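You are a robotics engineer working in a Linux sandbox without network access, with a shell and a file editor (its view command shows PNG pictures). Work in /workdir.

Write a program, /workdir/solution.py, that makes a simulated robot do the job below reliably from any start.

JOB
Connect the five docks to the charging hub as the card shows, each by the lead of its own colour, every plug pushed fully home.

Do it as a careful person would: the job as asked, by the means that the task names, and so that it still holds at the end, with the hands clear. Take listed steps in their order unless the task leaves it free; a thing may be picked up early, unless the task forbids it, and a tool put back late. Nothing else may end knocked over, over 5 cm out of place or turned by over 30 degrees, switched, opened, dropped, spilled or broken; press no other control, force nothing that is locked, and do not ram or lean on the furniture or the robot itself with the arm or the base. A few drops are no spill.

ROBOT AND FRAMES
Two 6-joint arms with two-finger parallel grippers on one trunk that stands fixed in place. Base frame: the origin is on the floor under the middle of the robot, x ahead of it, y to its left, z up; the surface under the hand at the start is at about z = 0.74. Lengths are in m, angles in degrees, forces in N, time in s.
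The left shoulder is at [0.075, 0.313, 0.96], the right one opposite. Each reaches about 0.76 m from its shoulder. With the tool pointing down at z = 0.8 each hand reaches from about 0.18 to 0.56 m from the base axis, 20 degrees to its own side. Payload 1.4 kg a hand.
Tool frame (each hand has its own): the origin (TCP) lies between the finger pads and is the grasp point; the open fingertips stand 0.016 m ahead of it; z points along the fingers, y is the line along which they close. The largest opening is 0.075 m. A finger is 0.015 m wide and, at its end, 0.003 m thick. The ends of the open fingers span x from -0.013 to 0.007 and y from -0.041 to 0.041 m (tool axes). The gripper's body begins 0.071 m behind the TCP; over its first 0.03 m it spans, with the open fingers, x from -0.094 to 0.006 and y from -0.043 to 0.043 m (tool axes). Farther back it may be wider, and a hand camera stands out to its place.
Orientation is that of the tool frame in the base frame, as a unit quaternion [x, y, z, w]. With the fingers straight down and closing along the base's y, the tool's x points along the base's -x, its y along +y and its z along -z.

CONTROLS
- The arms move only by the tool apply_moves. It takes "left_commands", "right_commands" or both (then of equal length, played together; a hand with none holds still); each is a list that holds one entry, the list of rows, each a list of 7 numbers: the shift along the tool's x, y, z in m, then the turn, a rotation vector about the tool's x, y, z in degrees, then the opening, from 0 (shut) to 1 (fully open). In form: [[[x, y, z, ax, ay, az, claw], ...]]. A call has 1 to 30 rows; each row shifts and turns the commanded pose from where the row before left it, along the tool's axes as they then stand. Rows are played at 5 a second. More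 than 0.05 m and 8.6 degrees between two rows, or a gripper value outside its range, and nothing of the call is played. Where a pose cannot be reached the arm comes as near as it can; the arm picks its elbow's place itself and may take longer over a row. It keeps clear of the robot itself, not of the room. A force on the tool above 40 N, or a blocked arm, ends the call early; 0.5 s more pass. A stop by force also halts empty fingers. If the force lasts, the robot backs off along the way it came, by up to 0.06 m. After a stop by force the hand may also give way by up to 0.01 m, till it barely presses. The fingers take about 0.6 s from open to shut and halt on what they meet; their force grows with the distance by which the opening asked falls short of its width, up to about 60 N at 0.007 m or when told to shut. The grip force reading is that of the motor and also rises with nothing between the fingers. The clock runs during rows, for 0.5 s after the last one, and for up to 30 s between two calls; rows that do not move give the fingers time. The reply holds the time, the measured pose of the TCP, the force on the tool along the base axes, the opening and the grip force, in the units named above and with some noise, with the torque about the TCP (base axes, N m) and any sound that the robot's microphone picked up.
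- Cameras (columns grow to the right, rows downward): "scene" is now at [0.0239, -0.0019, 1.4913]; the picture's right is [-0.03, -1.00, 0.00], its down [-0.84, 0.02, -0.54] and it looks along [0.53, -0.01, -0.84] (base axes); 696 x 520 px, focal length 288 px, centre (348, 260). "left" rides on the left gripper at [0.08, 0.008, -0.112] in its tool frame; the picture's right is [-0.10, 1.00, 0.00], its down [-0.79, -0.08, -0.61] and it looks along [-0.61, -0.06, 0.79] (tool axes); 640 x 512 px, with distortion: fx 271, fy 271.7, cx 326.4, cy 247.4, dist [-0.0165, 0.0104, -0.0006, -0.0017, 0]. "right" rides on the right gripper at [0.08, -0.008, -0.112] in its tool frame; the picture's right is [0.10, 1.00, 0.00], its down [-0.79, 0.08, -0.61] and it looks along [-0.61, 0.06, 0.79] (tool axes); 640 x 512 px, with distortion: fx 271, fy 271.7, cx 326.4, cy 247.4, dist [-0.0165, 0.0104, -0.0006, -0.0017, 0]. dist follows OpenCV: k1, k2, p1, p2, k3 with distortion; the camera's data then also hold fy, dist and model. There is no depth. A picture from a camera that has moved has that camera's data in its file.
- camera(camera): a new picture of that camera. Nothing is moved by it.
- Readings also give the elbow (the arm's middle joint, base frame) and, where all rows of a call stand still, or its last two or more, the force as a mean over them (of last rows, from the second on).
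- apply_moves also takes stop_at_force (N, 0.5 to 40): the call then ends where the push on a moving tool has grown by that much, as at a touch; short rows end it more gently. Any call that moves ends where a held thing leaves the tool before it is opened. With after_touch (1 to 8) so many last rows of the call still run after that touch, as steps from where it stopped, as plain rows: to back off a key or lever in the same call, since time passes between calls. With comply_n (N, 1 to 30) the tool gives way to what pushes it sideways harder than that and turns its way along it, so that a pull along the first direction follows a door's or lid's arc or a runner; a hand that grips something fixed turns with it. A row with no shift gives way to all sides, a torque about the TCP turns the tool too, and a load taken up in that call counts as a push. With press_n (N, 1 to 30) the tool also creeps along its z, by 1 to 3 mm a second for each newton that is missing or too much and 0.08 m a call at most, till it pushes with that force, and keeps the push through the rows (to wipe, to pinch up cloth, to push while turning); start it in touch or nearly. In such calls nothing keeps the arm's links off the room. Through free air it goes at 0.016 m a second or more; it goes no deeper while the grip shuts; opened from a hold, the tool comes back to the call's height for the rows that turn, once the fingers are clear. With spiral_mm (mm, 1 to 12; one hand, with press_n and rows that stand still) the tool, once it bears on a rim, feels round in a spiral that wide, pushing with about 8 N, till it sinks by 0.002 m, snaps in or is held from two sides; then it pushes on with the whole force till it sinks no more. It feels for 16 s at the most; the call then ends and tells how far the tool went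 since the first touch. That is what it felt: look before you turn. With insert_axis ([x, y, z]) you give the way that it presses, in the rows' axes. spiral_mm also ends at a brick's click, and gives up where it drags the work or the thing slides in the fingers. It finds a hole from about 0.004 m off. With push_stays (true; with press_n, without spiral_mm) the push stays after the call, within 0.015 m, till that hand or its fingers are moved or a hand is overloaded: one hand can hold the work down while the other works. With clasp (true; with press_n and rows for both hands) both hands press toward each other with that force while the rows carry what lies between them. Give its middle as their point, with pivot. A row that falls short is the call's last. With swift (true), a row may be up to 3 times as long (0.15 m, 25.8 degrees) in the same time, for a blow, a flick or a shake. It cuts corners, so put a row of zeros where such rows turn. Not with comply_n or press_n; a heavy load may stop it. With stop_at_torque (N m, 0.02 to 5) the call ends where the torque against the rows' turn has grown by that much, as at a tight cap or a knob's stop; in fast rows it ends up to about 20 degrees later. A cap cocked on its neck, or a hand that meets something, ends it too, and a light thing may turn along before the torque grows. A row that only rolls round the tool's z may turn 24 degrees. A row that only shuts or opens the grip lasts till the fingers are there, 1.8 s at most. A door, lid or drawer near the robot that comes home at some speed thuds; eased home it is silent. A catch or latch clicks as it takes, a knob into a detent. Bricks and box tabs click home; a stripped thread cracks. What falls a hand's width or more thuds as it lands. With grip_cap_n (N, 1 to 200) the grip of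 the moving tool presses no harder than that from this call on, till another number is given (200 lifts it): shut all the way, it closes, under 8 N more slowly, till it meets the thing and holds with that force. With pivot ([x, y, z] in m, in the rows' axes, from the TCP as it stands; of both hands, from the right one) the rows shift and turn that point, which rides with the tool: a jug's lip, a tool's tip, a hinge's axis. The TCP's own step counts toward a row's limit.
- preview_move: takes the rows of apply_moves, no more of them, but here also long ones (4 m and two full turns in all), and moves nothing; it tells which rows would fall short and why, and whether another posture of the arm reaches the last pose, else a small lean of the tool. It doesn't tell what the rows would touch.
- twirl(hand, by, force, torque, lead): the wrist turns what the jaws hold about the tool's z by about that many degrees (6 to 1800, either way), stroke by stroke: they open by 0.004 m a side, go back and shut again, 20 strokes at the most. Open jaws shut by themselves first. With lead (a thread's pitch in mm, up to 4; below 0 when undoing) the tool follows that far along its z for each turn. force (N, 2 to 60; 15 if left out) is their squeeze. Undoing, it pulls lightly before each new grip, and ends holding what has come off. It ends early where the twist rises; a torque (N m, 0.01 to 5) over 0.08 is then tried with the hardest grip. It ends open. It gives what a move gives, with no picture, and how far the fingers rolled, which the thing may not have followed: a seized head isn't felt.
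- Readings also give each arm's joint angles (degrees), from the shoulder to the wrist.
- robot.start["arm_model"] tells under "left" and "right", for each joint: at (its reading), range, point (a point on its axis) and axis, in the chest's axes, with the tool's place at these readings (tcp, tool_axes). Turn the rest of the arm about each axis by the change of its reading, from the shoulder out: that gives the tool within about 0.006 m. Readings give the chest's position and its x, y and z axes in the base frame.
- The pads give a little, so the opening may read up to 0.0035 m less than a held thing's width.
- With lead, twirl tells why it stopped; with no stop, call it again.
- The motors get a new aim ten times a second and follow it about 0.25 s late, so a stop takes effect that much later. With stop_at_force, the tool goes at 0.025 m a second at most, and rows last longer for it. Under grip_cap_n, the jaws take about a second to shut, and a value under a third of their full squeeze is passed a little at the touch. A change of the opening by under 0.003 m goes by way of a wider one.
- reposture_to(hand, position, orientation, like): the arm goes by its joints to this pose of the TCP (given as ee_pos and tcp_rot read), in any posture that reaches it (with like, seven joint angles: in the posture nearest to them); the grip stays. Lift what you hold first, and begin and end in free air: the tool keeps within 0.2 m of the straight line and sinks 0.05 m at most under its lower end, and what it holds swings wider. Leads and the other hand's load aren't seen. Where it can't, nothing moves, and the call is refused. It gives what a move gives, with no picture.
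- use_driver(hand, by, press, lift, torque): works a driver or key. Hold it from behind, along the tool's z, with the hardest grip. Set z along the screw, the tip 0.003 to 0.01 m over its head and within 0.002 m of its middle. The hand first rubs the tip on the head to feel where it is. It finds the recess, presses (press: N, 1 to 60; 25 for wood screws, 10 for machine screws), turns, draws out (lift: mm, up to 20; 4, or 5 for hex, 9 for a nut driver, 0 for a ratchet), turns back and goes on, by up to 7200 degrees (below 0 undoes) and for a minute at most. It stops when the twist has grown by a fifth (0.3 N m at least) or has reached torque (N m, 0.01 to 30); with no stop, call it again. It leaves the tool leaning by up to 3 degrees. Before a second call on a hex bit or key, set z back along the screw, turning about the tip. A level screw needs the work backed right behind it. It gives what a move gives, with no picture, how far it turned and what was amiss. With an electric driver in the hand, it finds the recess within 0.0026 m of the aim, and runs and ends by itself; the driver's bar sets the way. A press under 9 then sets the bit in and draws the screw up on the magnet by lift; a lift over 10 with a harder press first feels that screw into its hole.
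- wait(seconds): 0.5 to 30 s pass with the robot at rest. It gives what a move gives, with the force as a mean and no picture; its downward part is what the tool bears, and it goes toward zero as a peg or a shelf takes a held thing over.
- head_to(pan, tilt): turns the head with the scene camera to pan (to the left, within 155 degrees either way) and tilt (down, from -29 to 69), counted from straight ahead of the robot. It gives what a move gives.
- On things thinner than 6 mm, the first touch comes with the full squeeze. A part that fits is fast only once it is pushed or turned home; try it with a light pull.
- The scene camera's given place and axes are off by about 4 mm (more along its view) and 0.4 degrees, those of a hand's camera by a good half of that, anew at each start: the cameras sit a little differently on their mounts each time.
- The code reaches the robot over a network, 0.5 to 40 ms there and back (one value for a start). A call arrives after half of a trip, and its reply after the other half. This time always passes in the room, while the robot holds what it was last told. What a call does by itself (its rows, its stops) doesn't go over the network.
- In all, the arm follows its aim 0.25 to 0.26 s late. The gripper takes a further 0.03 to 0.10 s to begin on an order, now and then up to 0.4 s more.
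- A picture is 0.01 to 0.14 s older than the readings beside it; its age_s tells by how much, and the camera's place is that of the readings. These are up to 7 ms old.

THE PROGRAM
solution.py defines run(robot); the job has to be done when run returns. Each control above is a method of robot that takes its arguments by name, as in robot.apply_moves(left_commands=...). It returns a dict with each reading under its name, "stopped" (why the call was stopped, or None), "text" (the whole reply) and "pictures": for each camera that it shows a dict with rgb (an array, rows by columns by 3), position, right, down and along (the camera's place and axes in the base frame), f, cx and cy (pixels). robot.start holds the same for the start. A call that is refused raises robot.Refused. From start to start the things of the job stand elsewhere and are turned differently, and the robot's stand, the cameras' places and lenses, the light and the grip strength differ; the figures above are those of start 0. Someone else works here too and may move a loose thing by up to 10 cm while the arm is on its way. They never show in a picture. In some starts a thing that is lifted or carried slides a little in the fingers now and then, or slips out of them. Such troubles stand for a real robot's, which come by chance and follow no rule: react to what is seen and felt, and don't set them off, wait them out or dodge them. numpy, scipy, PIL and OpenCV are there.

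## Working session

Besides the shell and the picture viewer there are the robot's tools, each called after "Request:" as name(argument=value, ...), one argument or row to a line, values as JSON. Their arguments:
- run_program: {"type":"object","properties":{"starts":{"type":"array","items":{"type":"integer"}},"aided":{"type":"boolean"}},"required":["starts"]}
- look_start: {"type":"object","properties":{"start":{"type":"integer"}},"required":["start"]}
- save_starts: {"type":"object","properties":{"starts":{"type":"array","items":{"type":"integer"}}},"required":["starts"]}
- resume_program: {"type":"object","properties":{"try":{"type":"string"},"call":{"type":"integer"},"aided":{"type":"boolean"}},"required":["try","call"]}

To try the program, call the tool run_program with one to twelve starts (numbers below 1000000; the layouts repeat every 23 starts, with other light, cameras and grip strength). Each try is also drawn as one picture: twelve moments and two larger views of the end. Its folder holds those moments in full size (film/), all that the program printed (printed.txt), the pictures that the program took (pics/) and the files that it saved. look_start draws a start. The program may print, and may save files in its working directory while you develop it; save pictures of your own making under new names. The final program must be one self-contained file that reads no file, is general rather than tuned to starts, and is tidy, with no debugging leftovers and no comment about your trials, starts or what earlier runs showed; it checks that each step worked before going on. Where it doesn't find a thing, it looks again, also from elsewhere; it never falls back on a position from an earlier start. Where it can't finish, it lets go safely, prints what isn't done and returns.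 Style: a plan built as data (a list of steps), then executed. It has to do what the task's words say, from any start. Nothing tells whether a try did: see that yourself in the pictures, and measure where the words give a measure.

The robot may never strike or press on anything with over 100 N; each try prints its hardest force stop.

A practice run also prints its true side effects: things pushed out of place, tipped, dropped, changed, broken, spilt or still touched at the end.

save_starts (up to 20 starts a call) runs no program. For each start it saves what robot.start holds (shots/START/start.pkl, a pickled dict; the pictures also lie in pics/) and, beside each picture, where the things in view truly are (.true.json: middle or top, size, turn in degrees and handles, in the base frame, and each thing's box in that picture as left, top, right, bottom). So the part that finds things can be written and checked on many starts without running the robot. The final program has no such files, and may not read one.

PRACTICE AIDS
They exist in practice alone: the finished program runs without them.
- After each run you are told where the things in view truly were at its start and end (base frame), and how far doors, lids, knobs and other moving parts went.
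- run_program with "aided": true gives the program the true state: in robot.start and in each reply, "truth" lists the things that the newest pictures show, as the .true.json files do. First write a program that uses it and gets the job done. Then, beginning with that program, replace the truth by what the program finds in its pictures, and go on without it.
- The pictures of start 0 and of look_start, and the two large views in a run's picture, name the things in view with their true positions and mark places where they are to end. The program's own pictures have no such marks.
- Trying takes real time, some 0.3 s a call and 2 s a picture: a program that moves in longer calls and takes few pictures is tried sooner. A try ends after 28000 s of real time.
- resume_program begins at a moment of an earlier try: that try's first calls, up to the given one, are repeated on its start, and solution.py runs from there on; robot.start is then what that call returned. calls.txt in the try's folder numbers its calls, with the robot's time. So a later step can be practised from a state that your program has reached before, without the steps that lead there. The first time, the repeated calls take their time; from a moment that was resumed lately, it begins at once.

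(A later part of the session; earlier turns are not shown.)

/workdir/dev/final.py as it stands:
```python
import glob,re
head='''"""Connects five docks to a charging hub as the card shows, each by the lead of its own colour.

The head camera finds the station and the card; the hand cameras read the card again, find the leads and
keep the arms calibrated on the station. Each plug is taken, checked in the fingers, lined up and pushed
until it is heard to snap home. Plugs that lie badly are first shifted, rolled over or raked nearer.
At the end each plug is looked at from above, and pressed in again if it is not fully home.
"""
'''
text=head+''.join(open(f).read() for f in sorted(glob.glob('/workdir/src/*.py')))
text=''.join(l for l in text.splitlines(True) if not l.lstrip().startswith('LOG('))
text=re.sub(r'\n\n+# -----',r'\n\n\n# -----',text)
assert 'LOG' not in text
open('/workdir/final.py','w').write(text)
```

Request:
run_program(
  starts=[267,268,269,270,271,272,273,274,275,276,277,278],
)

```text
start 267: the program ran to its end; ended at 472 s after 255 calls; force stops 0; side effects: none; picture: runs/038_start267/film.png
truly, at the start (base frame, m): blue charging lead middle [0.41, 0.296, 0.745]; blue hub plug middle [0.321, 0.194, 0.746], turned -174.0 degrees; blue dock plug middle [0.404, 0.205, 0.746], turned -174.0 degrees; red charging lead middle [0.689, 0.395, 0.742]; red hub plug middle [0.644, 0.292, 0.746], turned 178.0 degrees; red dock plug middle [0.728, 0.291, 0.746], turned 178.0 degrees; yellow charging lead middle [0.331, 0.365, 0.742]; yellow hub plug middle [0.338, 0.253, 0.746], turned -155.0 degrees; yellow dock plug middle [0.414, 0.288, 0.746], turned -155.0 degrees; green charging lead middle [0.348, -0.44, 0.742];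 green hub plug middle [0.323, -0.331, 0.746], turned -9.0 degrees; green dock plug middle [0.406, -0.344, 0.746], turned -9.0 degrees; orange charging lead middle [0.633, -0.478, 0.742]; orange hub plug middle [0.606, -0.368, 0.746], turned -8.0 degrees; orange dock plug middle [0.689, -0.382, 0.746], turned -8.0 degrees; cordless flashlight middle [0.559, -0.212, 0.854], turned -90.0 degrees
truly, at the end (base frame, m): blue charging lead middle [0.424, 0.187, 0.75]; blue hub plug middle [0.47, -0.038, 0.77], turned -91.0 degrees; blue dock plug middle [0.469, 0.232, 0.77], turned -90.0 degrees; red charging lead middle [0.37, 0.109, 0.75]; red hub plug middle [0.47, -0.006, 0.77], turned -91.0 degrees; red dock plug middle [0.469, 0.152, 0.77], turned -90.0 degrees; yellow charging lead middle [0.366, -0.019, 0.748]; yellow hub plug middle [0.47, -0.102, 0.77], turned -90.0 degrees; yellow dock plug middle [0.471, 0.072, 0.77], turned -90.0 degrees; green charging lead middle [0.369, -0.207, 0.749]; green hub plug middle [0.47, -0.134, 0.77], turned -90.0 degrees; green dock plug middle [0.471, -0.292, 0.77], turned -90.0 degrees; orange charging lead middle [0.37, -0.18, 0.75]; orange hub plug middle [0.47, -0.07, 0.77], turned -89.0 degrees; orange dock plug middle [0.469, -0.212, 0.77], turned -90.0 degrees; cordless wine opener middle [0.559, -0.292, 0.875], turned -90.0 degrees
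10 of 10 plugs were seen fully home.

start 268: the program ran to its end; ended at 553 s after 305 calls; force stops 0; side effects: none; picture: runs/038_start268/film.png
truly, at the start (base frame, m): blue charging lead middle [0.489, 0.489, 0.742]; blue hub plug middle [0.44, 0.388, 0.746], turned 176.0 degrees; blue dock plug middle [0.524, 0.384, 0.746], turned 176.0 degrees; red charging lead middle [0.694, 0.453, 0.742]; red hub plug middle [0.635, 0.357, 0.746], turned 170.0 degrees; red dock plug middle [0.718, 0.344, 0.746], turned 170.0 degrees; yellow charging lead middle [0.375, 0.373, 0.742]; yellow hub plug middle [0.314, 0.28, 0.746], turned 169.0 degrees; yellow dock plug middle [0.396, 0.263, 0.746], turned 169.0 degrees; green charging lead middle [0.335, -0.349, 0.742]; green hub plug middle [0.361, -0.24, 0.746], turned -35.0 degrees; green dock plug middle [0.43, -0.287, 0.746], turned -35.0 degrees; orange charging lead middle [0.661, -0.44, 0.742]; cordless flashlight middle [0.559, -0.162, 0.854], turned -90.0 degrees; cordless wine opener middle [0.559, -0.242, 0.875], turned -90.0 degrees; cordless milk whisk middle [0.559, 0.122, 0.872], turned -90.0 degrees
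truly, at the end (base frame, m): blue charging lead middle [0.362, 0.154, 0.75]; blue hub plug middle [0.47, 0.012, 0.77], turned -91.0 degrees; blue dock plug middle [0.469, 0.282, 0.77], turned -90.0 degrees; red charging lead middle [0.367, 0.145, 0.751]; red hub plug middle [0.47, 0.044, 0.77], turned -91.0 degrees; red dock plug middle [0.469, 0.202, 0.77], turned -90.0 degrees; yellow charging lead middle [0.365, 0.034, 0.748]; yellow hub plug middle [0.47, -0.052, 0.77], turned -91.0 degrees; yellow dock plug middle [0.471, 0.122, 0.77], turned -90.0 degrees; green charging lead middle [0.375, -0.143, 0.748]; green hub plug middle [0.47, -0.084, 0.77], turned -89.0 degrees; green dock plug middle [0.471, -0.242, 0.77], turned -90.0 degrees; orange charging lead middle [0.37, -0.114, 0.751]; orange hub plug middle [0.47, -0.02, 0.77], turned -90.0 degrees; orange dock plug middle [0.469, -0.162, 0.77], turned -90.0 degrees; cordless salt mill middle [0.559, 0.282, 0.862], turned -90.0 degrees
connect red dock: it sits badly in the fingers
10 of 10 plugs were seen fully home.

start 269: the program ran to its end; ended at 477 s after 261 calls; force stops 0; side effects: none; picture: runs/038_start269/film.png
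truly, at the start (base frame, m): blue charging lead middle [0.487, 0.455, 0.742]; blue hub plug middle [0.435, 0.356, 0.746], turned 175.0 degrees; blue dock plug middle [0.519, 0.349, 0.746], turned 175.0 degrees; red charging lead middle [0.623, 0.446, 0.742]; red hub plug middle [0.598, 0.336, 0.746], turned -171.0 degrees; red dock plug middle [0.681, 0.351, 0.746], turned -171.0 degrees; yellow charging lead middle [0.398, 0.279, 0.742]; yellow hub plug middle [0.329, 0.19, 0.746], turned 165.0 degrees; yellow dock plug middle [0.41, 0.167, 0.746], turned 165.0 degrees; green charging lead middle [0.331, -0.432, 0.742]; green hub plug middle [0.337, -0.32, 0.746], turned -25.0 degrees; green dock plug middle [0.414, -0.355, 0.746], turned -25.0 degrees; orange charging lead middle [0.567, -0.481, 0.742]; orange hub plug middle [0.53, -0.374, 0.746], turned -3.0 degrees; orange dock plug middle [0.614, -0.38, 0.746], turned -3.0 degrees; cordless pepper mill middle [0.559, 0.152, 0.862], turned -90.0 degrees
truly, at the end (base frame, m): blue charging lead middle [0.395, 0.09, 0.75]; blue hub plug middle [0.47, -0.038, 0.77], turned -91.0 degrees; blue dock plug middle [0.469, 0.232, 0.77], turned -90.0 degrees; red charging lead middle [0.367, 0.094, 0.751]; red hub plug middle [0.47, -0.006, 0.77], turned -90.0 degrees; red dock plug middle [0.469, 0.152, 0.77], turned -90.0 degrees; yellow charging lead middle [0.365, -0.018, 0.748]; yellow hub plug middle [0.47, -0.102, 0.77], turned -90.0 degrees; yellow dock plug middle [0.471, 0.072, 0.77], turned -89.0 degrees; green charging lead middle [0.375, -0.193, 0.749]; green hub plug middle [0.47, -0.134, 0.77], turned -90.0 degrees; green dock plug middle [0.471, -0.292, 0.77], turned -90.0 degrees; orange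 charging lead middle [0.368, -0.163, 0.751]; orange hub plug middle [0.47, -0.071, 0.77], turned -87.0 degrees; orange dock plug middle [0.469, -0.212, 0.77], turned -90.0 degrees; cordless wine opener middle [0.559, -0.292, 0.875], turned -90.0 degrees
10 of 10 plugs were seen fully home.

start 270: the program ran to its end; ended at 468 s after 250 calls; force stops 0; side effects: none; picture: runs/038_start270/film.png
truly, at the start (base frame, m): blue charging lead middle [0.415, 0.256, 0.743]; blue hub plug middle [0.324, 0.169, 0.746], turned 174.0 degrees; blue dock plug middle [0.407, 0.162, 0.746], turned 174.0 degrees; red charging lead middle [0.675, 0.321, 0.742]; red hub plug middle [0.587, 0.251, 0.746], turned 150.0 degrees; yellow charging lead middle [0.374, 0.364, 0.742]; yellow hub plug middle [0.312, 0.271, 0.746], turned 169.0 degrees; yellow dock plug middle [0.395, 0.254, 0.746], turned 169.0 degrees; green charging lead middle [0.444, -0.578, 0.742]; green hub plug middle [0.409, -0.471, 0.746], turned -3.0 degrees; green dock plug middle [0.492, -0.476, 0.746], turned -3.0 degrees; orange charging lead middle [0.56, -0.531, 0.743]; orange hub plug middle [0.513, -0.418, 0.746], turned -13.0 degrees; orange dock plug middle [0.594, -0.438, 0.746], turned -13.0 degrees; cordless wine opener middle [0.559, -0.342, 0.875], turned -90.0 degrees; cordless flashlight middle [0.559, -0.262, 0.854], turned -90.0 degrees
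truly, at the end (base frame, m): blue charging lead middle [0.407, 0.111, 0.749]; blue hub plug middle [0.47, -0.088, 0.77], turned -91.0 degrees; blue dock plug middle [0.469, 0.182, 0.77], turned -90.0 degrees; red charging lead middle [0.365, 0.06, 0.75]; red hub plug middle [0.47, -0.056, 0.77], turned -90.0 degrees; red dock plug middle [0.469, 0.102, 0.77], turned -90.0 degrees; yellow charging lead middle [0.362, -0.062, 0.754]; yellow hub plug middle [0.47, -0.152, 0.77], turned -91.0 degrees; yellow dock plug middle [0.471, 0.022, 0.77], turned -90.0 degrees; green charging lead middle [0.37, -0.255, 0.749]; green hub plug middle [0.47, -0.184, 0.77], turned -89.0 degrees; green dock plug middle [0.471, -0.342, 0.77], turned -90.0 degrees; orange charging lead middle [0.372, -0.233, 0.752]; orange hub plug middle [0.47, -0.12, 0.77], turned -90.0 degrees; orange dock plug middle [0.469, -0.262, 0.77], turned -89.0 degrees; cordless wine opener middle [0.559, -0.342, 0.875], turned -90.0 degrees
10 of 10 plugs were seen fully home.

start 271: the program ran to its end; ended at 661 s after 355 calls; force stops 0; side effects: none; picture: runs/038_start271/film.png
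truly, at the start (base frame, m): blue charging lead middle [0.502, 0.327, 0.742]; blue hub plug middle [0.447, 0.229, 0.746], turned 172.0 degrees; blue dock plug middle [0.53, 0.219, 0.746], turned 172.0 degrees; red charging lead middle [0.654, 0.33, 0.742]; red hub plug middle [0.615, 0.225, 0.746], turned -179.0 degrees; red dock plug middle [0.699, 0.229, 0.746], turned -179.0 degrees; yellow charging lead middle [0.406, 0.172, 0.743]; yellow hub plug middle [0.366, 0.091, 0.746], turned 149.0 degrees; yellow dock plug middle [0.438, 0.047, 0.746], turned 149.0 degrees; green charging lead middle [0.421, -0.561, 0.742]; green hub plug middle [0.4, -0.45, 0.746], turned -11.0 degrees; green dock plug middle [0.482, -0.467, 0.746], turned -11.0 degrees; orange charging lead middle [0.612, -0.618, 0.742]; orange hub plug middle [0.544, -0.528, 0.746], turned 15.0 degrees; orange dock plug middle [0.626, -0.507, 0.746], turned 15.0 degrees; cordless flashlight middle [0.559, -0.312, 0.854], turned -90.0 degrees
truly, at the end (base frame, m): blue charging lead middle [0.374, -0.01, 0.75]; blue hub plug middle [0.47, -0.138, 0.77], turned -91.0 degrees; blue dock plug middle [0.469, 0.132, 0.77], turned -90.0 degrees; red charging lead middle [0.365, -0.002, 0.749]; red hub plug middle [0.47, -0.106, 0.77], turned -90.0 degrees; red dock plug middle [0.469, 0.052, 0.77], turned -90.0 degrees; yellow charging lead middle [0.373, -0.151, 0.749]; yellow hub plug middle [0.47, -0.202, 0.77], turned -90.0 degrees; yellow dock plug middle [0.471, -0.028, 0.77], turned -90.0 degrees; green charging lead middle [0.371, -0.308, 0.749]; green hub plug middle [0.47, -0.234, 0.77], turned -89.0 degrees; green dock plug middle [0.471, -0.392, 0.77], turned -90.0 degrees; orange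 charging lead middle [0.37, -0.272, 0.75]; orange hub plug middle [0.47, -0.17, 0.77], turned -89.0 degrees; orange dock plug middle [0.469, -0.312, 0.77], turned -90.0 degrees; cordless wine opener middle [0.559, -0.392, 0.875], turned -90.0 degrees
connect blue dock: it sits badly in the fingers
10 of 10 plugs were seen fully home.

start 272: the program ran to its end; ended at 516 s after 279 calls; force stops 0; side effects: none; picture: runs/038_start272/film.png
truly, at the start (base frame, m): blue charging lead middle [0.505, 0.463, 0.742]; blue hub plug middle [0.439, 0.372, 0.746], turned 166.0 degrees; blue dock plug middle [0.521, 0.353, 0.746], turned 166.0 degrees; red charging lead middle [0.699, 0.424, 0.742]; red hub plug middle [0.619, 0.346, 0.746], turned 157.0 degrees; red dock plug middle [0.696, 0.313, 0.746], turned 157.0 degrees; yellow charging lead middle [0.374, 0.408, 0.744]; yellow hub plug middle [0.385, 0.338, 0.746], turned 163.0 degrees; yellow dock plug middle [0.466, 0.313, 0.746], turned 163.0 degrees; green charging lead middle [0.35, -0.448, 0.742]; green hub plug middle [0.371, -0.337, 0.746], turned -33.0 degrees; green dock plug middle [0.442, -0.383, 0.746], turned -33.0 degrees; orange charging lead middle [0.559, -0.518, 0.742]; orange hub plug middle [0.545, -0.406, 0.746], turned -15.0 degrees; orange dock plug middle [0.626, -0.429, 0.746], turned -15.0 degrees; cordless flashlight middle [0.559, -0.212, 0.854], turned -90.0 degrees
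truly, at the end (base frame, m): blue charging lead middle [0.378, 0.087, 0.749]; blue hub plug middle [0.47, -0.038, 0.77], turned -90.0 degrees; blue dock plug middle [0.469, 0.231, 0.77], turned -89.0 degrees; red charging lead middle [0.371, 0.109, 0.749]; red hub plug middle [0.47, -0.006, 0.77], turned -91.0 degrees; red dock plug middle [0.469, 0.152, 0.77], turned -90.0 degrees; yellow charging lead middle [0.383, -0.05, 0.75]; yellow hub plug middle [0.47, -0.101, 0.77], turned -93.0 degrees; yellow dock plug middle [0.471, 0.072, 0.77], turned -90.0 degrees; green charging lead middle [0.371, -0.208, 0.749]; green hub plug middle [0.47, -0.134, 0.77], turned -89.0 degrees; green dock plug middle [0.471, -0.292, 0.77], turned -90.0 degrees; orange charging lead middle [0.37, -0.17, 0.75]; orange hub plug middle [0.47, -0.07, 0.77], turned -90.0 degrees; orange dock plug middle [0.469, -0.212, 0.77], turned -89.0 degrees; cordless wine opener middle [0.559, -0.292, 0.875], turned -90.0 degrees
10 of 10 plugs were seen fully home.

start 273: the program ran to its end; ended at 554 s after 300 calls; force stops 0; side effects: none; picture: runs/038_start273/film.png
truly, at the start (base frame, m): blue charging lead middle [0.471, 0.548, 0.742]; blue hub plug middle [0.434, 0.442, 0.746], turned -177.0 degrees; blue dock plug middle [0.518, 0.447, 0.746], turned -177.0 degrees; red charging lead middle [0.616, 0.55, 0.742]; red hub plug middle [0.567, 0.449, 0.746], turned 176.0 degrees; red dock plug middle [0.651, 0.445, 0.746], turned 176.0 degrees; yellow charging lead middle [0.37, 0.438, 0.742]; yellow hub plug middle [0.331, 0.336, 0.746], turned 177.0 degrees; yellow dock plug middle [0.415, 0.332, 0.746], turned 177.0 degrees; green charging lead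 middle [0.316, -0.353, 0.742]; green hub plug middle [0.327, -0.241, 0.746], turned -28.0 degrees; green dock plug middle [0.402, -0.28, 0.746], turned -28.0 degrees; orange charging lead middle [0.715, -0.259, 0.742]; orange hub plug middle [0.643, -0.173, 0.746], turned 18.0 degrees; orange dock plug middle [0.724, -0.148, 0.746], turned 18.0 degrees; cordless flashlight middle [0.559, -0.112, 0.854], turned -90.0 degrees
truly, at the end (base frame, m): blue charging lead middle [0.382, 0.188, 0.75]; blue hub plug middle [0.47, 0.062, 0.77], turned -91.0 degrees; blue dock plug middle [0.469, 0.332, 0.77], turned -90.0 degrees; red charging lead middle [0.375, 0.222, 0.749]; red hub plug middle [0.47, 0.094, 0.77], turned -90.0 degrees; red dock plug middle [0.469, 0.252, 0.77], turned -90.0 degrees; yellow charging lead middle [0.369, 0.068, 0.748]; yellow hub plug middle [0.47, -0.002, 0.77], turned -92.0 degrees; yellow dock plug middle [0.471, 0.172, 0.77], turned -90.0 degrees; green charging lead middle [0.375, -0.092, 0.748]; green hub plug middle [0.47, -0.034, 0.77], turned -89.0 degrees; green dock plug middle [0.471, -0.192, 0.77], turned -90.0 degrees; orange charging lead middle [0.367, -0.058, 0.75]; orange hub plug middle [0.47, 0.03, 0.77], turned -89.0 degrees; orange dock plug middle [0.469, -0.112, 0.77], turned -91.0 degrees; cordless salt mill middle [0.559, 0.332, 0.862], turned -90.0 degrees
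connect red dock: it sits badly in the fingers
10 of 10 plugs were seen fully home.

start 274: the program ran to its end; ended at 500 s after 270 calls; force stops 0; side effects: none; picture: runs/038_start274/film.png
truly, at the start (base frame, m): blue charging lead middle [0.499, 0.463, 0.742]; blue hub plug middle [0.45, 0.362, 0.746], turned 176.0 degrees; blue dock plug middle [0.534, 0.357, 0.746], turned 176.0 degrees; red charging lead middle [0.652, 0.465, 0.742]; red hub plug middle [0.588, 0.373, 0.746], turned 167.0 degrees; yellow charging lead middle [0.391, 0.389, 0.744]; yellow hub plug middle [0.391, 0.32, 0.746], turned 152.0 degrees; yellow dock plug middle [0.465, 0.28, 0.746], turned 152.0 degrees; green charging lead middle [0.421, -0.405, 0.742]; green hub plug middle [0.343, -0.324, 0.746], turned 22.0 degrees; green dock plug middle [0.421, -0.292, 0.746], turned 22.0 degrees; orange charging lead middle [0.626, -0.476, 0.742]; orange hub plug middle [0.57, -0.379, 0.746], turned 8.0 degrees; orange dock plug middle [0.653, -0.368, 0.746], turned 8.0 degrees; cordless flashlight middle [0.559, -0.212, 0.854], turned -90.0 degrees; cordless pepper mill middle [0.559, 0.152, 0.862], turned -90.0 degrees
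truly, at the end (base frame, m): blue charging lead middle [0.377, 0.089, 0.749]; blue hub plug middle [0.47, -0.038, 0.77], turned -91.0 degrees; blue dock plug middle [0.469, 0.232, 0.77], turned -88.0 degrees; red charging lead middle [0.371, 0.107, 0.749]; red hub plug middle [0.47, -0.006, 0.77], turned -91.0 degrees; red dock plug middle [0.469, 0.152, 0.77], turned -89.0 degrees; yellow charging lead middle [0.383, -0.059, 0.75]; yellow hub plug middle [0.47, -0.102, 0.77], turned -91.0 degrees; yellow dock plug middle [0.471, 0.072, 0.77], turned -90.0 degrees; green charging lead middle [0.37, -0.205, 0.748]; green hub plug middle [0.47, -0.134, 0.77], turned -90.0 degrees; green dock plug middle [0.47, -0.292, 0.769], turned -89.0 degrees; orange charging lead middle [0.37, -0.178, 0.75]; orange hub plug middle [0.47, -0.07, 0.77], turned -90.0 degrees; orange dock plug middle [0.469, -0.212, 0.77], turned -90.0 degrees; cordless wine opener middle [0.559, -0.292, 0.875], turned -90.0 degrees
10 of 10 plugs were seen fully home.

start 275: the program ran to its end; ended at 558 s after 301 calls; force stops 0; side effects: none; picture: runs/038_start275/film.png
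truly, at the start (base frame, m): blue charging lead middle [0.488, 0.536, 0.742]; blue hub plug middle [0.431, 0.439, 0.746], turned 171.0 degrees; blue dock plug middle [0.514, 0.428, 0.746], turned 171.0 degrees; red charging lead middle [0.716, 0.413, 0.742]; red hub plug middle [0.687, 0.304, 0.746], turned -173.0 degrees; red dock plug middle [0.77, 0.316, 0.746], turned -173.0 degrees; yellow charging lead middle [0.365, 0.387, 0.742]; yellow hub plug middle [0.316, 0.293, 0.746], turned 167.0 degrees; yellow dock plug middle [0.397, 0.274, 0.746], turned 167.0 degrees; green charging lead middle [0.421, -0.295, 0.743]; green hub plug middle [0.337, -0.174, 0.746], turned 14.0 degrees; green dock plug middle [0.419, -0.153, 0.746], turned 14.0 degrees; orange charging lead middle [0.491, -0.382, 0.742]; orange hub plug middle [0.461, -0.274, 0.746], turned -6.0 degrees; orange dock plug middle [0.545, -0.285, 0.746], turned -6.0 degrees; cordless pepper mill middle [0.559, 0.252, 0.862], turned -90.0 degrees
truly, at the end (base frame, m): blue charging lead middle [0.38, 0.189, 0.749]; blue hub plug middle [0.47, 0.062, 0.77], turned -91.0 degrees; blue dock plug middle [0.469, 0.332, 0.77], turned -89.0 degrees; red charging lead middle [0.36, 0.19, 0.751]; red hub plug middle [0.47, 0.094, 0.77], turned -90.0 degrees; red dock plug middle [0.469, 0.252, 0.77], turned -90.0 degrees; yellow charging lead middle [0.367, 0.069, 0.748]; yellow hub plug middle [0.47, -0.002, 0.77], turned -90.0 degrees; yellow dock plug middle [0.471, 0.172, 0.77], turned -90.0 degrees; green charging lead middle [0.334, -0.158, 0.748]; green hub plug middle [0.47, -0.035, 0.77], turned -89.0 degrees; green dock plug middle [0.471, -0.192, 0.77], turned -89.0 degrees; orange charging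 lead middle [0.366, -0.069, 0.749]; orange hub plug middle [0.47, 0.03, 0.77], turned -90.0 degrees; orange dock plug middle [0.469, -0.112, 0.77], turned -90.0 degrees; cordless salt mill middle [0.559, 0.332, 0.862], turned -90.0 degrees
connect blue hub: it is not seen in the fingers
10 of 10 plugs were seen fully home.

start 276: the program ran to its end; ended at 577 s after 305 calls; force stops 0; side effects: none; picture: runs/038_start276/film.png
truly, at the start (base frame, m): blue charging lead middle [0.569, 0.474, 0.742]; blue hub plug middle [0.534, 0.368, 0.746], turned -176.0 degrees; blue dock plug middle [0.618, 0.374, 0.746], turned -176.0 degrees; red charging lead middle [0.706, 0.411, 0.742]; red hub plug middle [0.686, 0.301, 0.746], turned -168.0 degrees; red dock plug middle [0.768, 0.32, 0.746], turned -168.0 degrees; yellow charging lead middle [0.383, 0.367, 0.742]; yellow hub plug middle [0.337, 0.265, 0.746], turned 178.0 degrees; yellow dock plug middle [0.421, 0.261, 0.746], turned 178.0 degrees; green charging lead middle [0.426, -0.399, 0.742]; green hub plug middle [0.343, -0.323, 0.746], turned 25.0 degrees; green dock plug middle [0.419, -0.287, 0.746], turned 25.0 degrees; orange charging lead middle [0.597, -0.426, 0.742]; orange hub plug middle [0.536, -0.332, 0.746], turned 11.0 degrees; orange dock plug middle [0.618, -0.316, 0.746], turned 11.0 degrees; cordless flashlight middle [0.559, -0.162, 0.854], turned -90.0 degrees
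truly, at the end (base frame, m): blue charging lead middle [0.37, 0.143, 0.75]; blue hub plug middle [0.47, 0.012, 0.77], turned -90.0 degrees; blue dock plug middle [0.469, 0.282, 0.77], turned -89.0 degrees; red charging lead middle [0.371, 0.177, 0.753]; red hub plug middle [0.47, 0.044, 0.77], turned -90.0 degrees; red dock plug middle [0.469, 0.202, 0.77], turned -92.0 degrees; yellow charging lead middle [0.363, 0.029, 0.748]; yellow hub plug middle [0.47, -0.052, 0.77], turned -90.0 degrees; yellow dock plug middle [0.471, 0.122, 0.77], turned -90.0 degrees; green charging lead middle [0.375, -0.145, 0.748]; green hub plug middle [0.47, -0.084, 0.77], turned -88.0 degrees; green dock plug middle [0.471, -0.242, 0.77], turned -90.0 degrees; orange charging lead middle [0.369, -0.114, 0.751]; orange hub plug middle [0.47, -0.02, 0.77], turned -90.0 degrees; orange dock plug middle [0.469, -0.162, 0.77], turned -90.0 degrees; cordless salt mill middle [0.559, 0.282, 0.862], turned -90.0 degrees
10 of 10 plugs were seen fully home.

start 277: the program ran to its end; ended at 664 s after 365 calls; force stops 0; side effects: none; picture: runs/038_start277/film.png
truly, at the start (base frame, m): blue charging lead middle [0.413, 0.331, 0.743]; blue hub plug middle [0.363, 0.23, 0.746], turned 175.0 degrees; blue dock plug middle [0.447, 0.224, 0.746], turned 175.0 degrees; red charging lead middle [0.635, 0.433, 0.742]; red hub plug middle [0.62, 0.322, 0.746], turned -166.0 degrees; red dock plug middle [0.701, 0.344, 0.746], turned -166.0 degrees; yellow charging lead middle [0.366, 0.325, 0.742]; yellow hub plug middle [0.319, 0.222, 0.746], turned 178.0 degrees; yellow dock plug middle [0.403, 0.224, 0.746], turned 171.0 degrees; green charging lead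 middle [0.444, -0.52, 0.742]; green hub plug middle [0.396, -0.418, 0.746], turned 3.0 degrees; green dock plug middle [0.48, -0.413, 0.746], turned 3.0 degrees; orange charging lead middle [0.607, -0.445, 0.742]; cordless flashlight middle [0.559, -0.212, 0.854], turned -90.0 degrees; cordless wine opener middle [0.559, -0.292, 0.875], turned -90.0 degrees; cordless milk whisk middle [0.559, 0.072, 0.872], turned -90.0 degrees
truly, at the end (base frame, m): blue charging lead middle [0.376, 0.071, 0.749]; blue hub plug middle [0.47, -0.038, 0.77], turned -91.0 degrees; blue dock plug middle [0.469, 0.232, 0.77], turned -89.0 degrees; red charging lead middle [0.373, 0.11, 0.75]; red hub plug middle [0.47, -0.006, 0.77], turned -90.0 degrees; red dock plug middle [0.469, 0.152, 0.77], turned -90.0 degrees; yellow charging lead middle [0.391, 0.0, 0.761]; yellow hub plug middle [0.47, -0.102, 0.77], turned -90.0 degrees; yellow dock plug middle [0.471, 0.072, 0.77], turned -90.0 degrees; green charging lead middle [0.37, -0.203, 0.749]; green hub plug middle [0.47, -0.134, 0.77], turned -90.0 degrees; green dock plug middle [0.471, -0.292, 0.77], turned -90.0 degrees; orange charging lead middle [0.369, -0.176, 0.75]; orange hub plug middle [0.47, -0.07, 0.77], turned -89.0 degrees; orange dock plug middle [0.469, -0.212, 0.77], turned -90.0 degrees; cordless wine opener middle [0.559, -0.292, 0.875], turned -90.0 degrees
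connect orange dock: it sits badly in the fingers
10 of 10 plugs were seen fully home.

start 278: the program ran to its end; ended at 609 s after 319 calls; force stops 0; side effects: none; picture: runs/038_start278/film.png
truly, at the start (base frame, m): blue charging lead middle [0.551, 0.352, 0.742]; blue hub plug middle [0.506, 0.249, 0.746], turned 178.0 degrees; blue dock plug middle [0.59, 0.248, 0.746], turned 178.0 degrees; red charging lead middle [0.754, 0.26, 0.742]; red hub plug middle [0.704, 0.159, 0.746], turned 176.0 degrees; yellow charging lead middle [0.415, 0.387, 0.742]; yellow hub plug middle [0.385, 0.279, 0.746], turned -174.0 degrees; yellow dock plug middle [0.468, 0.289, 0.746], turned -174.0 degrees; green charging lead middle [0.461, -0.502, 0.742]; green hub plug middle [0.385, -0.419, 0.746], turned 20.0 degrees; green dock plug middle [0.464, -0.39, 0.746], turned 20.0 degrees; orange charging lead middle [0.662, -0.578, 0.742]; orange hub plug middle [0.583, -0.498, 0.746], turned 23.0 degrees; orange dock plug middle [0.661, -0.467, 0.746], turned 23.0 degrees; cordless flashlight middle [0.609, -0.262, 0.854], turned -90.0 degrees; cordless milk whisk middle [0.609, 0.022, 0.872], turned -90.0 degrees
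truly, at the end (base frame, m): blue charging lead middle [0.435, 0.04, 0.749]; blue hub plug middle [0.52, -0.088, 0.77], turned -91.0 degrees; blue dock plug middle [0.519, 0.182, 0.77], turned -90.0 degrees; red charging lead middle [0.417, 0.05, 0.751]; red hub plug middle [0.52, -0.056, 0.77], turned -91.0 degrees; red dock plug middle [0.519, 0.102, 0.77], turned -90.0 degrees; yellow charging lead middle [0.417, -0.072, 0.748]; yellow hub plug middle [0.52, -0.152, 0.77], turned -90.0 degrees; yellow dock plug middle [0.521, 0.022, 0.77], turned -90.0 degrees; green charging lead middle [0.418, -0.26, 0.748]; green hub plug middle [0.52, -0.184, 0.77], turned -89.0 degrees; green dock plug middle [0.521, -0.342, 0.77], turned -90.0 degrees; orange charging lead middle [0.418, -0.209, 0.75]; orange hub plug middle [0.52, -0.12, 0.77], turned -90.0 degrees; orange dock plug middle [0.519, -0.262, 0.77], turned -90.0 degrees; cordless wine opener middle [0.609, -0.342, 0.875], turned -90.0 degrees
10 of 10 plugs were seen fully home.
```

```bash
cd /workdir; md5sum solution.py final.py; wc -l solution.py; ls -d runs/038_* ; ls runs/038_start267; for d in runs/038_*; do echo == $d; tail -n 6 $d/printed.txt; done
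```

```text
50376a3bcb1eeb382ad46315ee83e41b  solution.py
50376a3bcb1eeb382ad46315ee83e41b  final.py
2042 solution.py
runs/038_start267
runs/038_start268
runs/038_start269
runs/038_start270
runs/038_start271
runs/038_start272
runs/038_start273
runs/038_start274
runs/038_start275
runs/038_start276
runs/038_start277
runs/038_start278
calls.txt
film
film.png
pics
printed.txt
solution.py
== runs/038_start267
10 of 10 plugs were seen fully home.
== runs/038_start268
connect red dock: it sits badly in the fingers
10 of 10 plugs were seen fully home.
== runs/038_start269
10 of 10 plugs were seen fully home.
== runs/038_start270
10 of 10 plugs were seen fully home.
== runs/038_start271
connect blue dock: it sits badly in the fingers
10 of 10 plugs were seen fully home.
== runs/038_start272
10 of 10 plugs were seen fully home.
== runs/038_start273
connect red dock: it sits badly in the fingers
10 of 10 plugs were seen fully home.
== runs/038_start274
10 of 10 plugs were seen fully home.
== runs/038_start275
connect blue hub: it is not seen in the fingers
10 of 10 plugs were seen fully home.
== runs/038_start276
10 of 10 plugs were seen fully home.
== runs/038_start277
connect orange dock: it sits badly in the fingers
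10 of 10 plugs were seen fully home.
== runs/038_start278
10 of 10 plugs were seen fully home.
```

View /workdir/runs/038_start275/film.png

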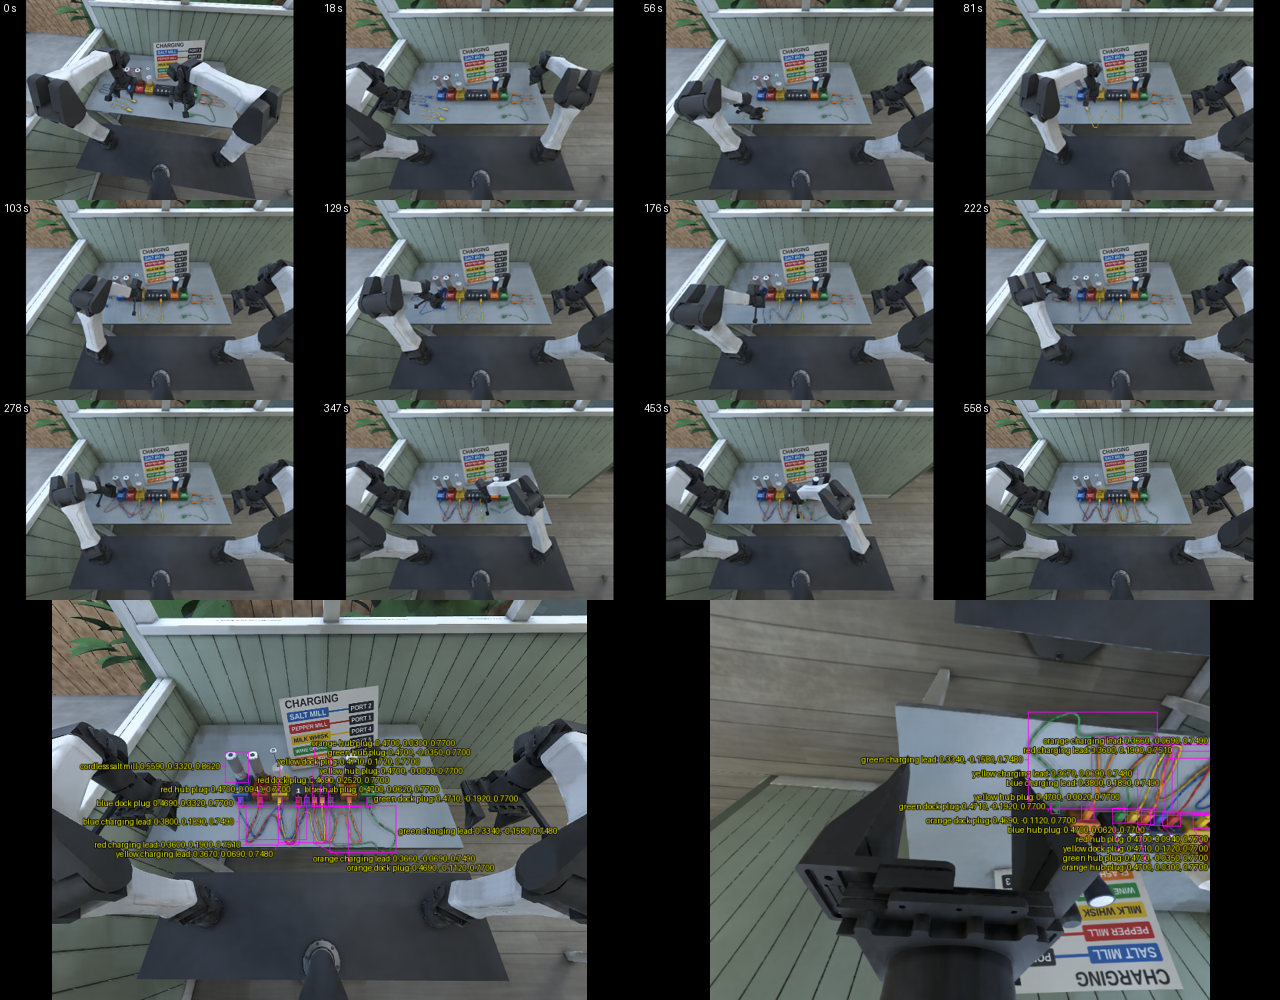

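```bash
cd /workdir; md5sum runs/038_start275/solution.py; grep -nE "open\(|pickle|np\.load|imwrite|\.save\(|truth|LOG|debug" solution.py | head; python3 -m py_compile solution.py && echo ok
```

```text
50376a3bcb1eeb382ad46315ee83e41b  runs/038_start275/solution.py
1241:    def open(self, opening):
1861:        arm.open(plug.size[1] + 0.008)
1913:        arm.open(opening)
ok
```

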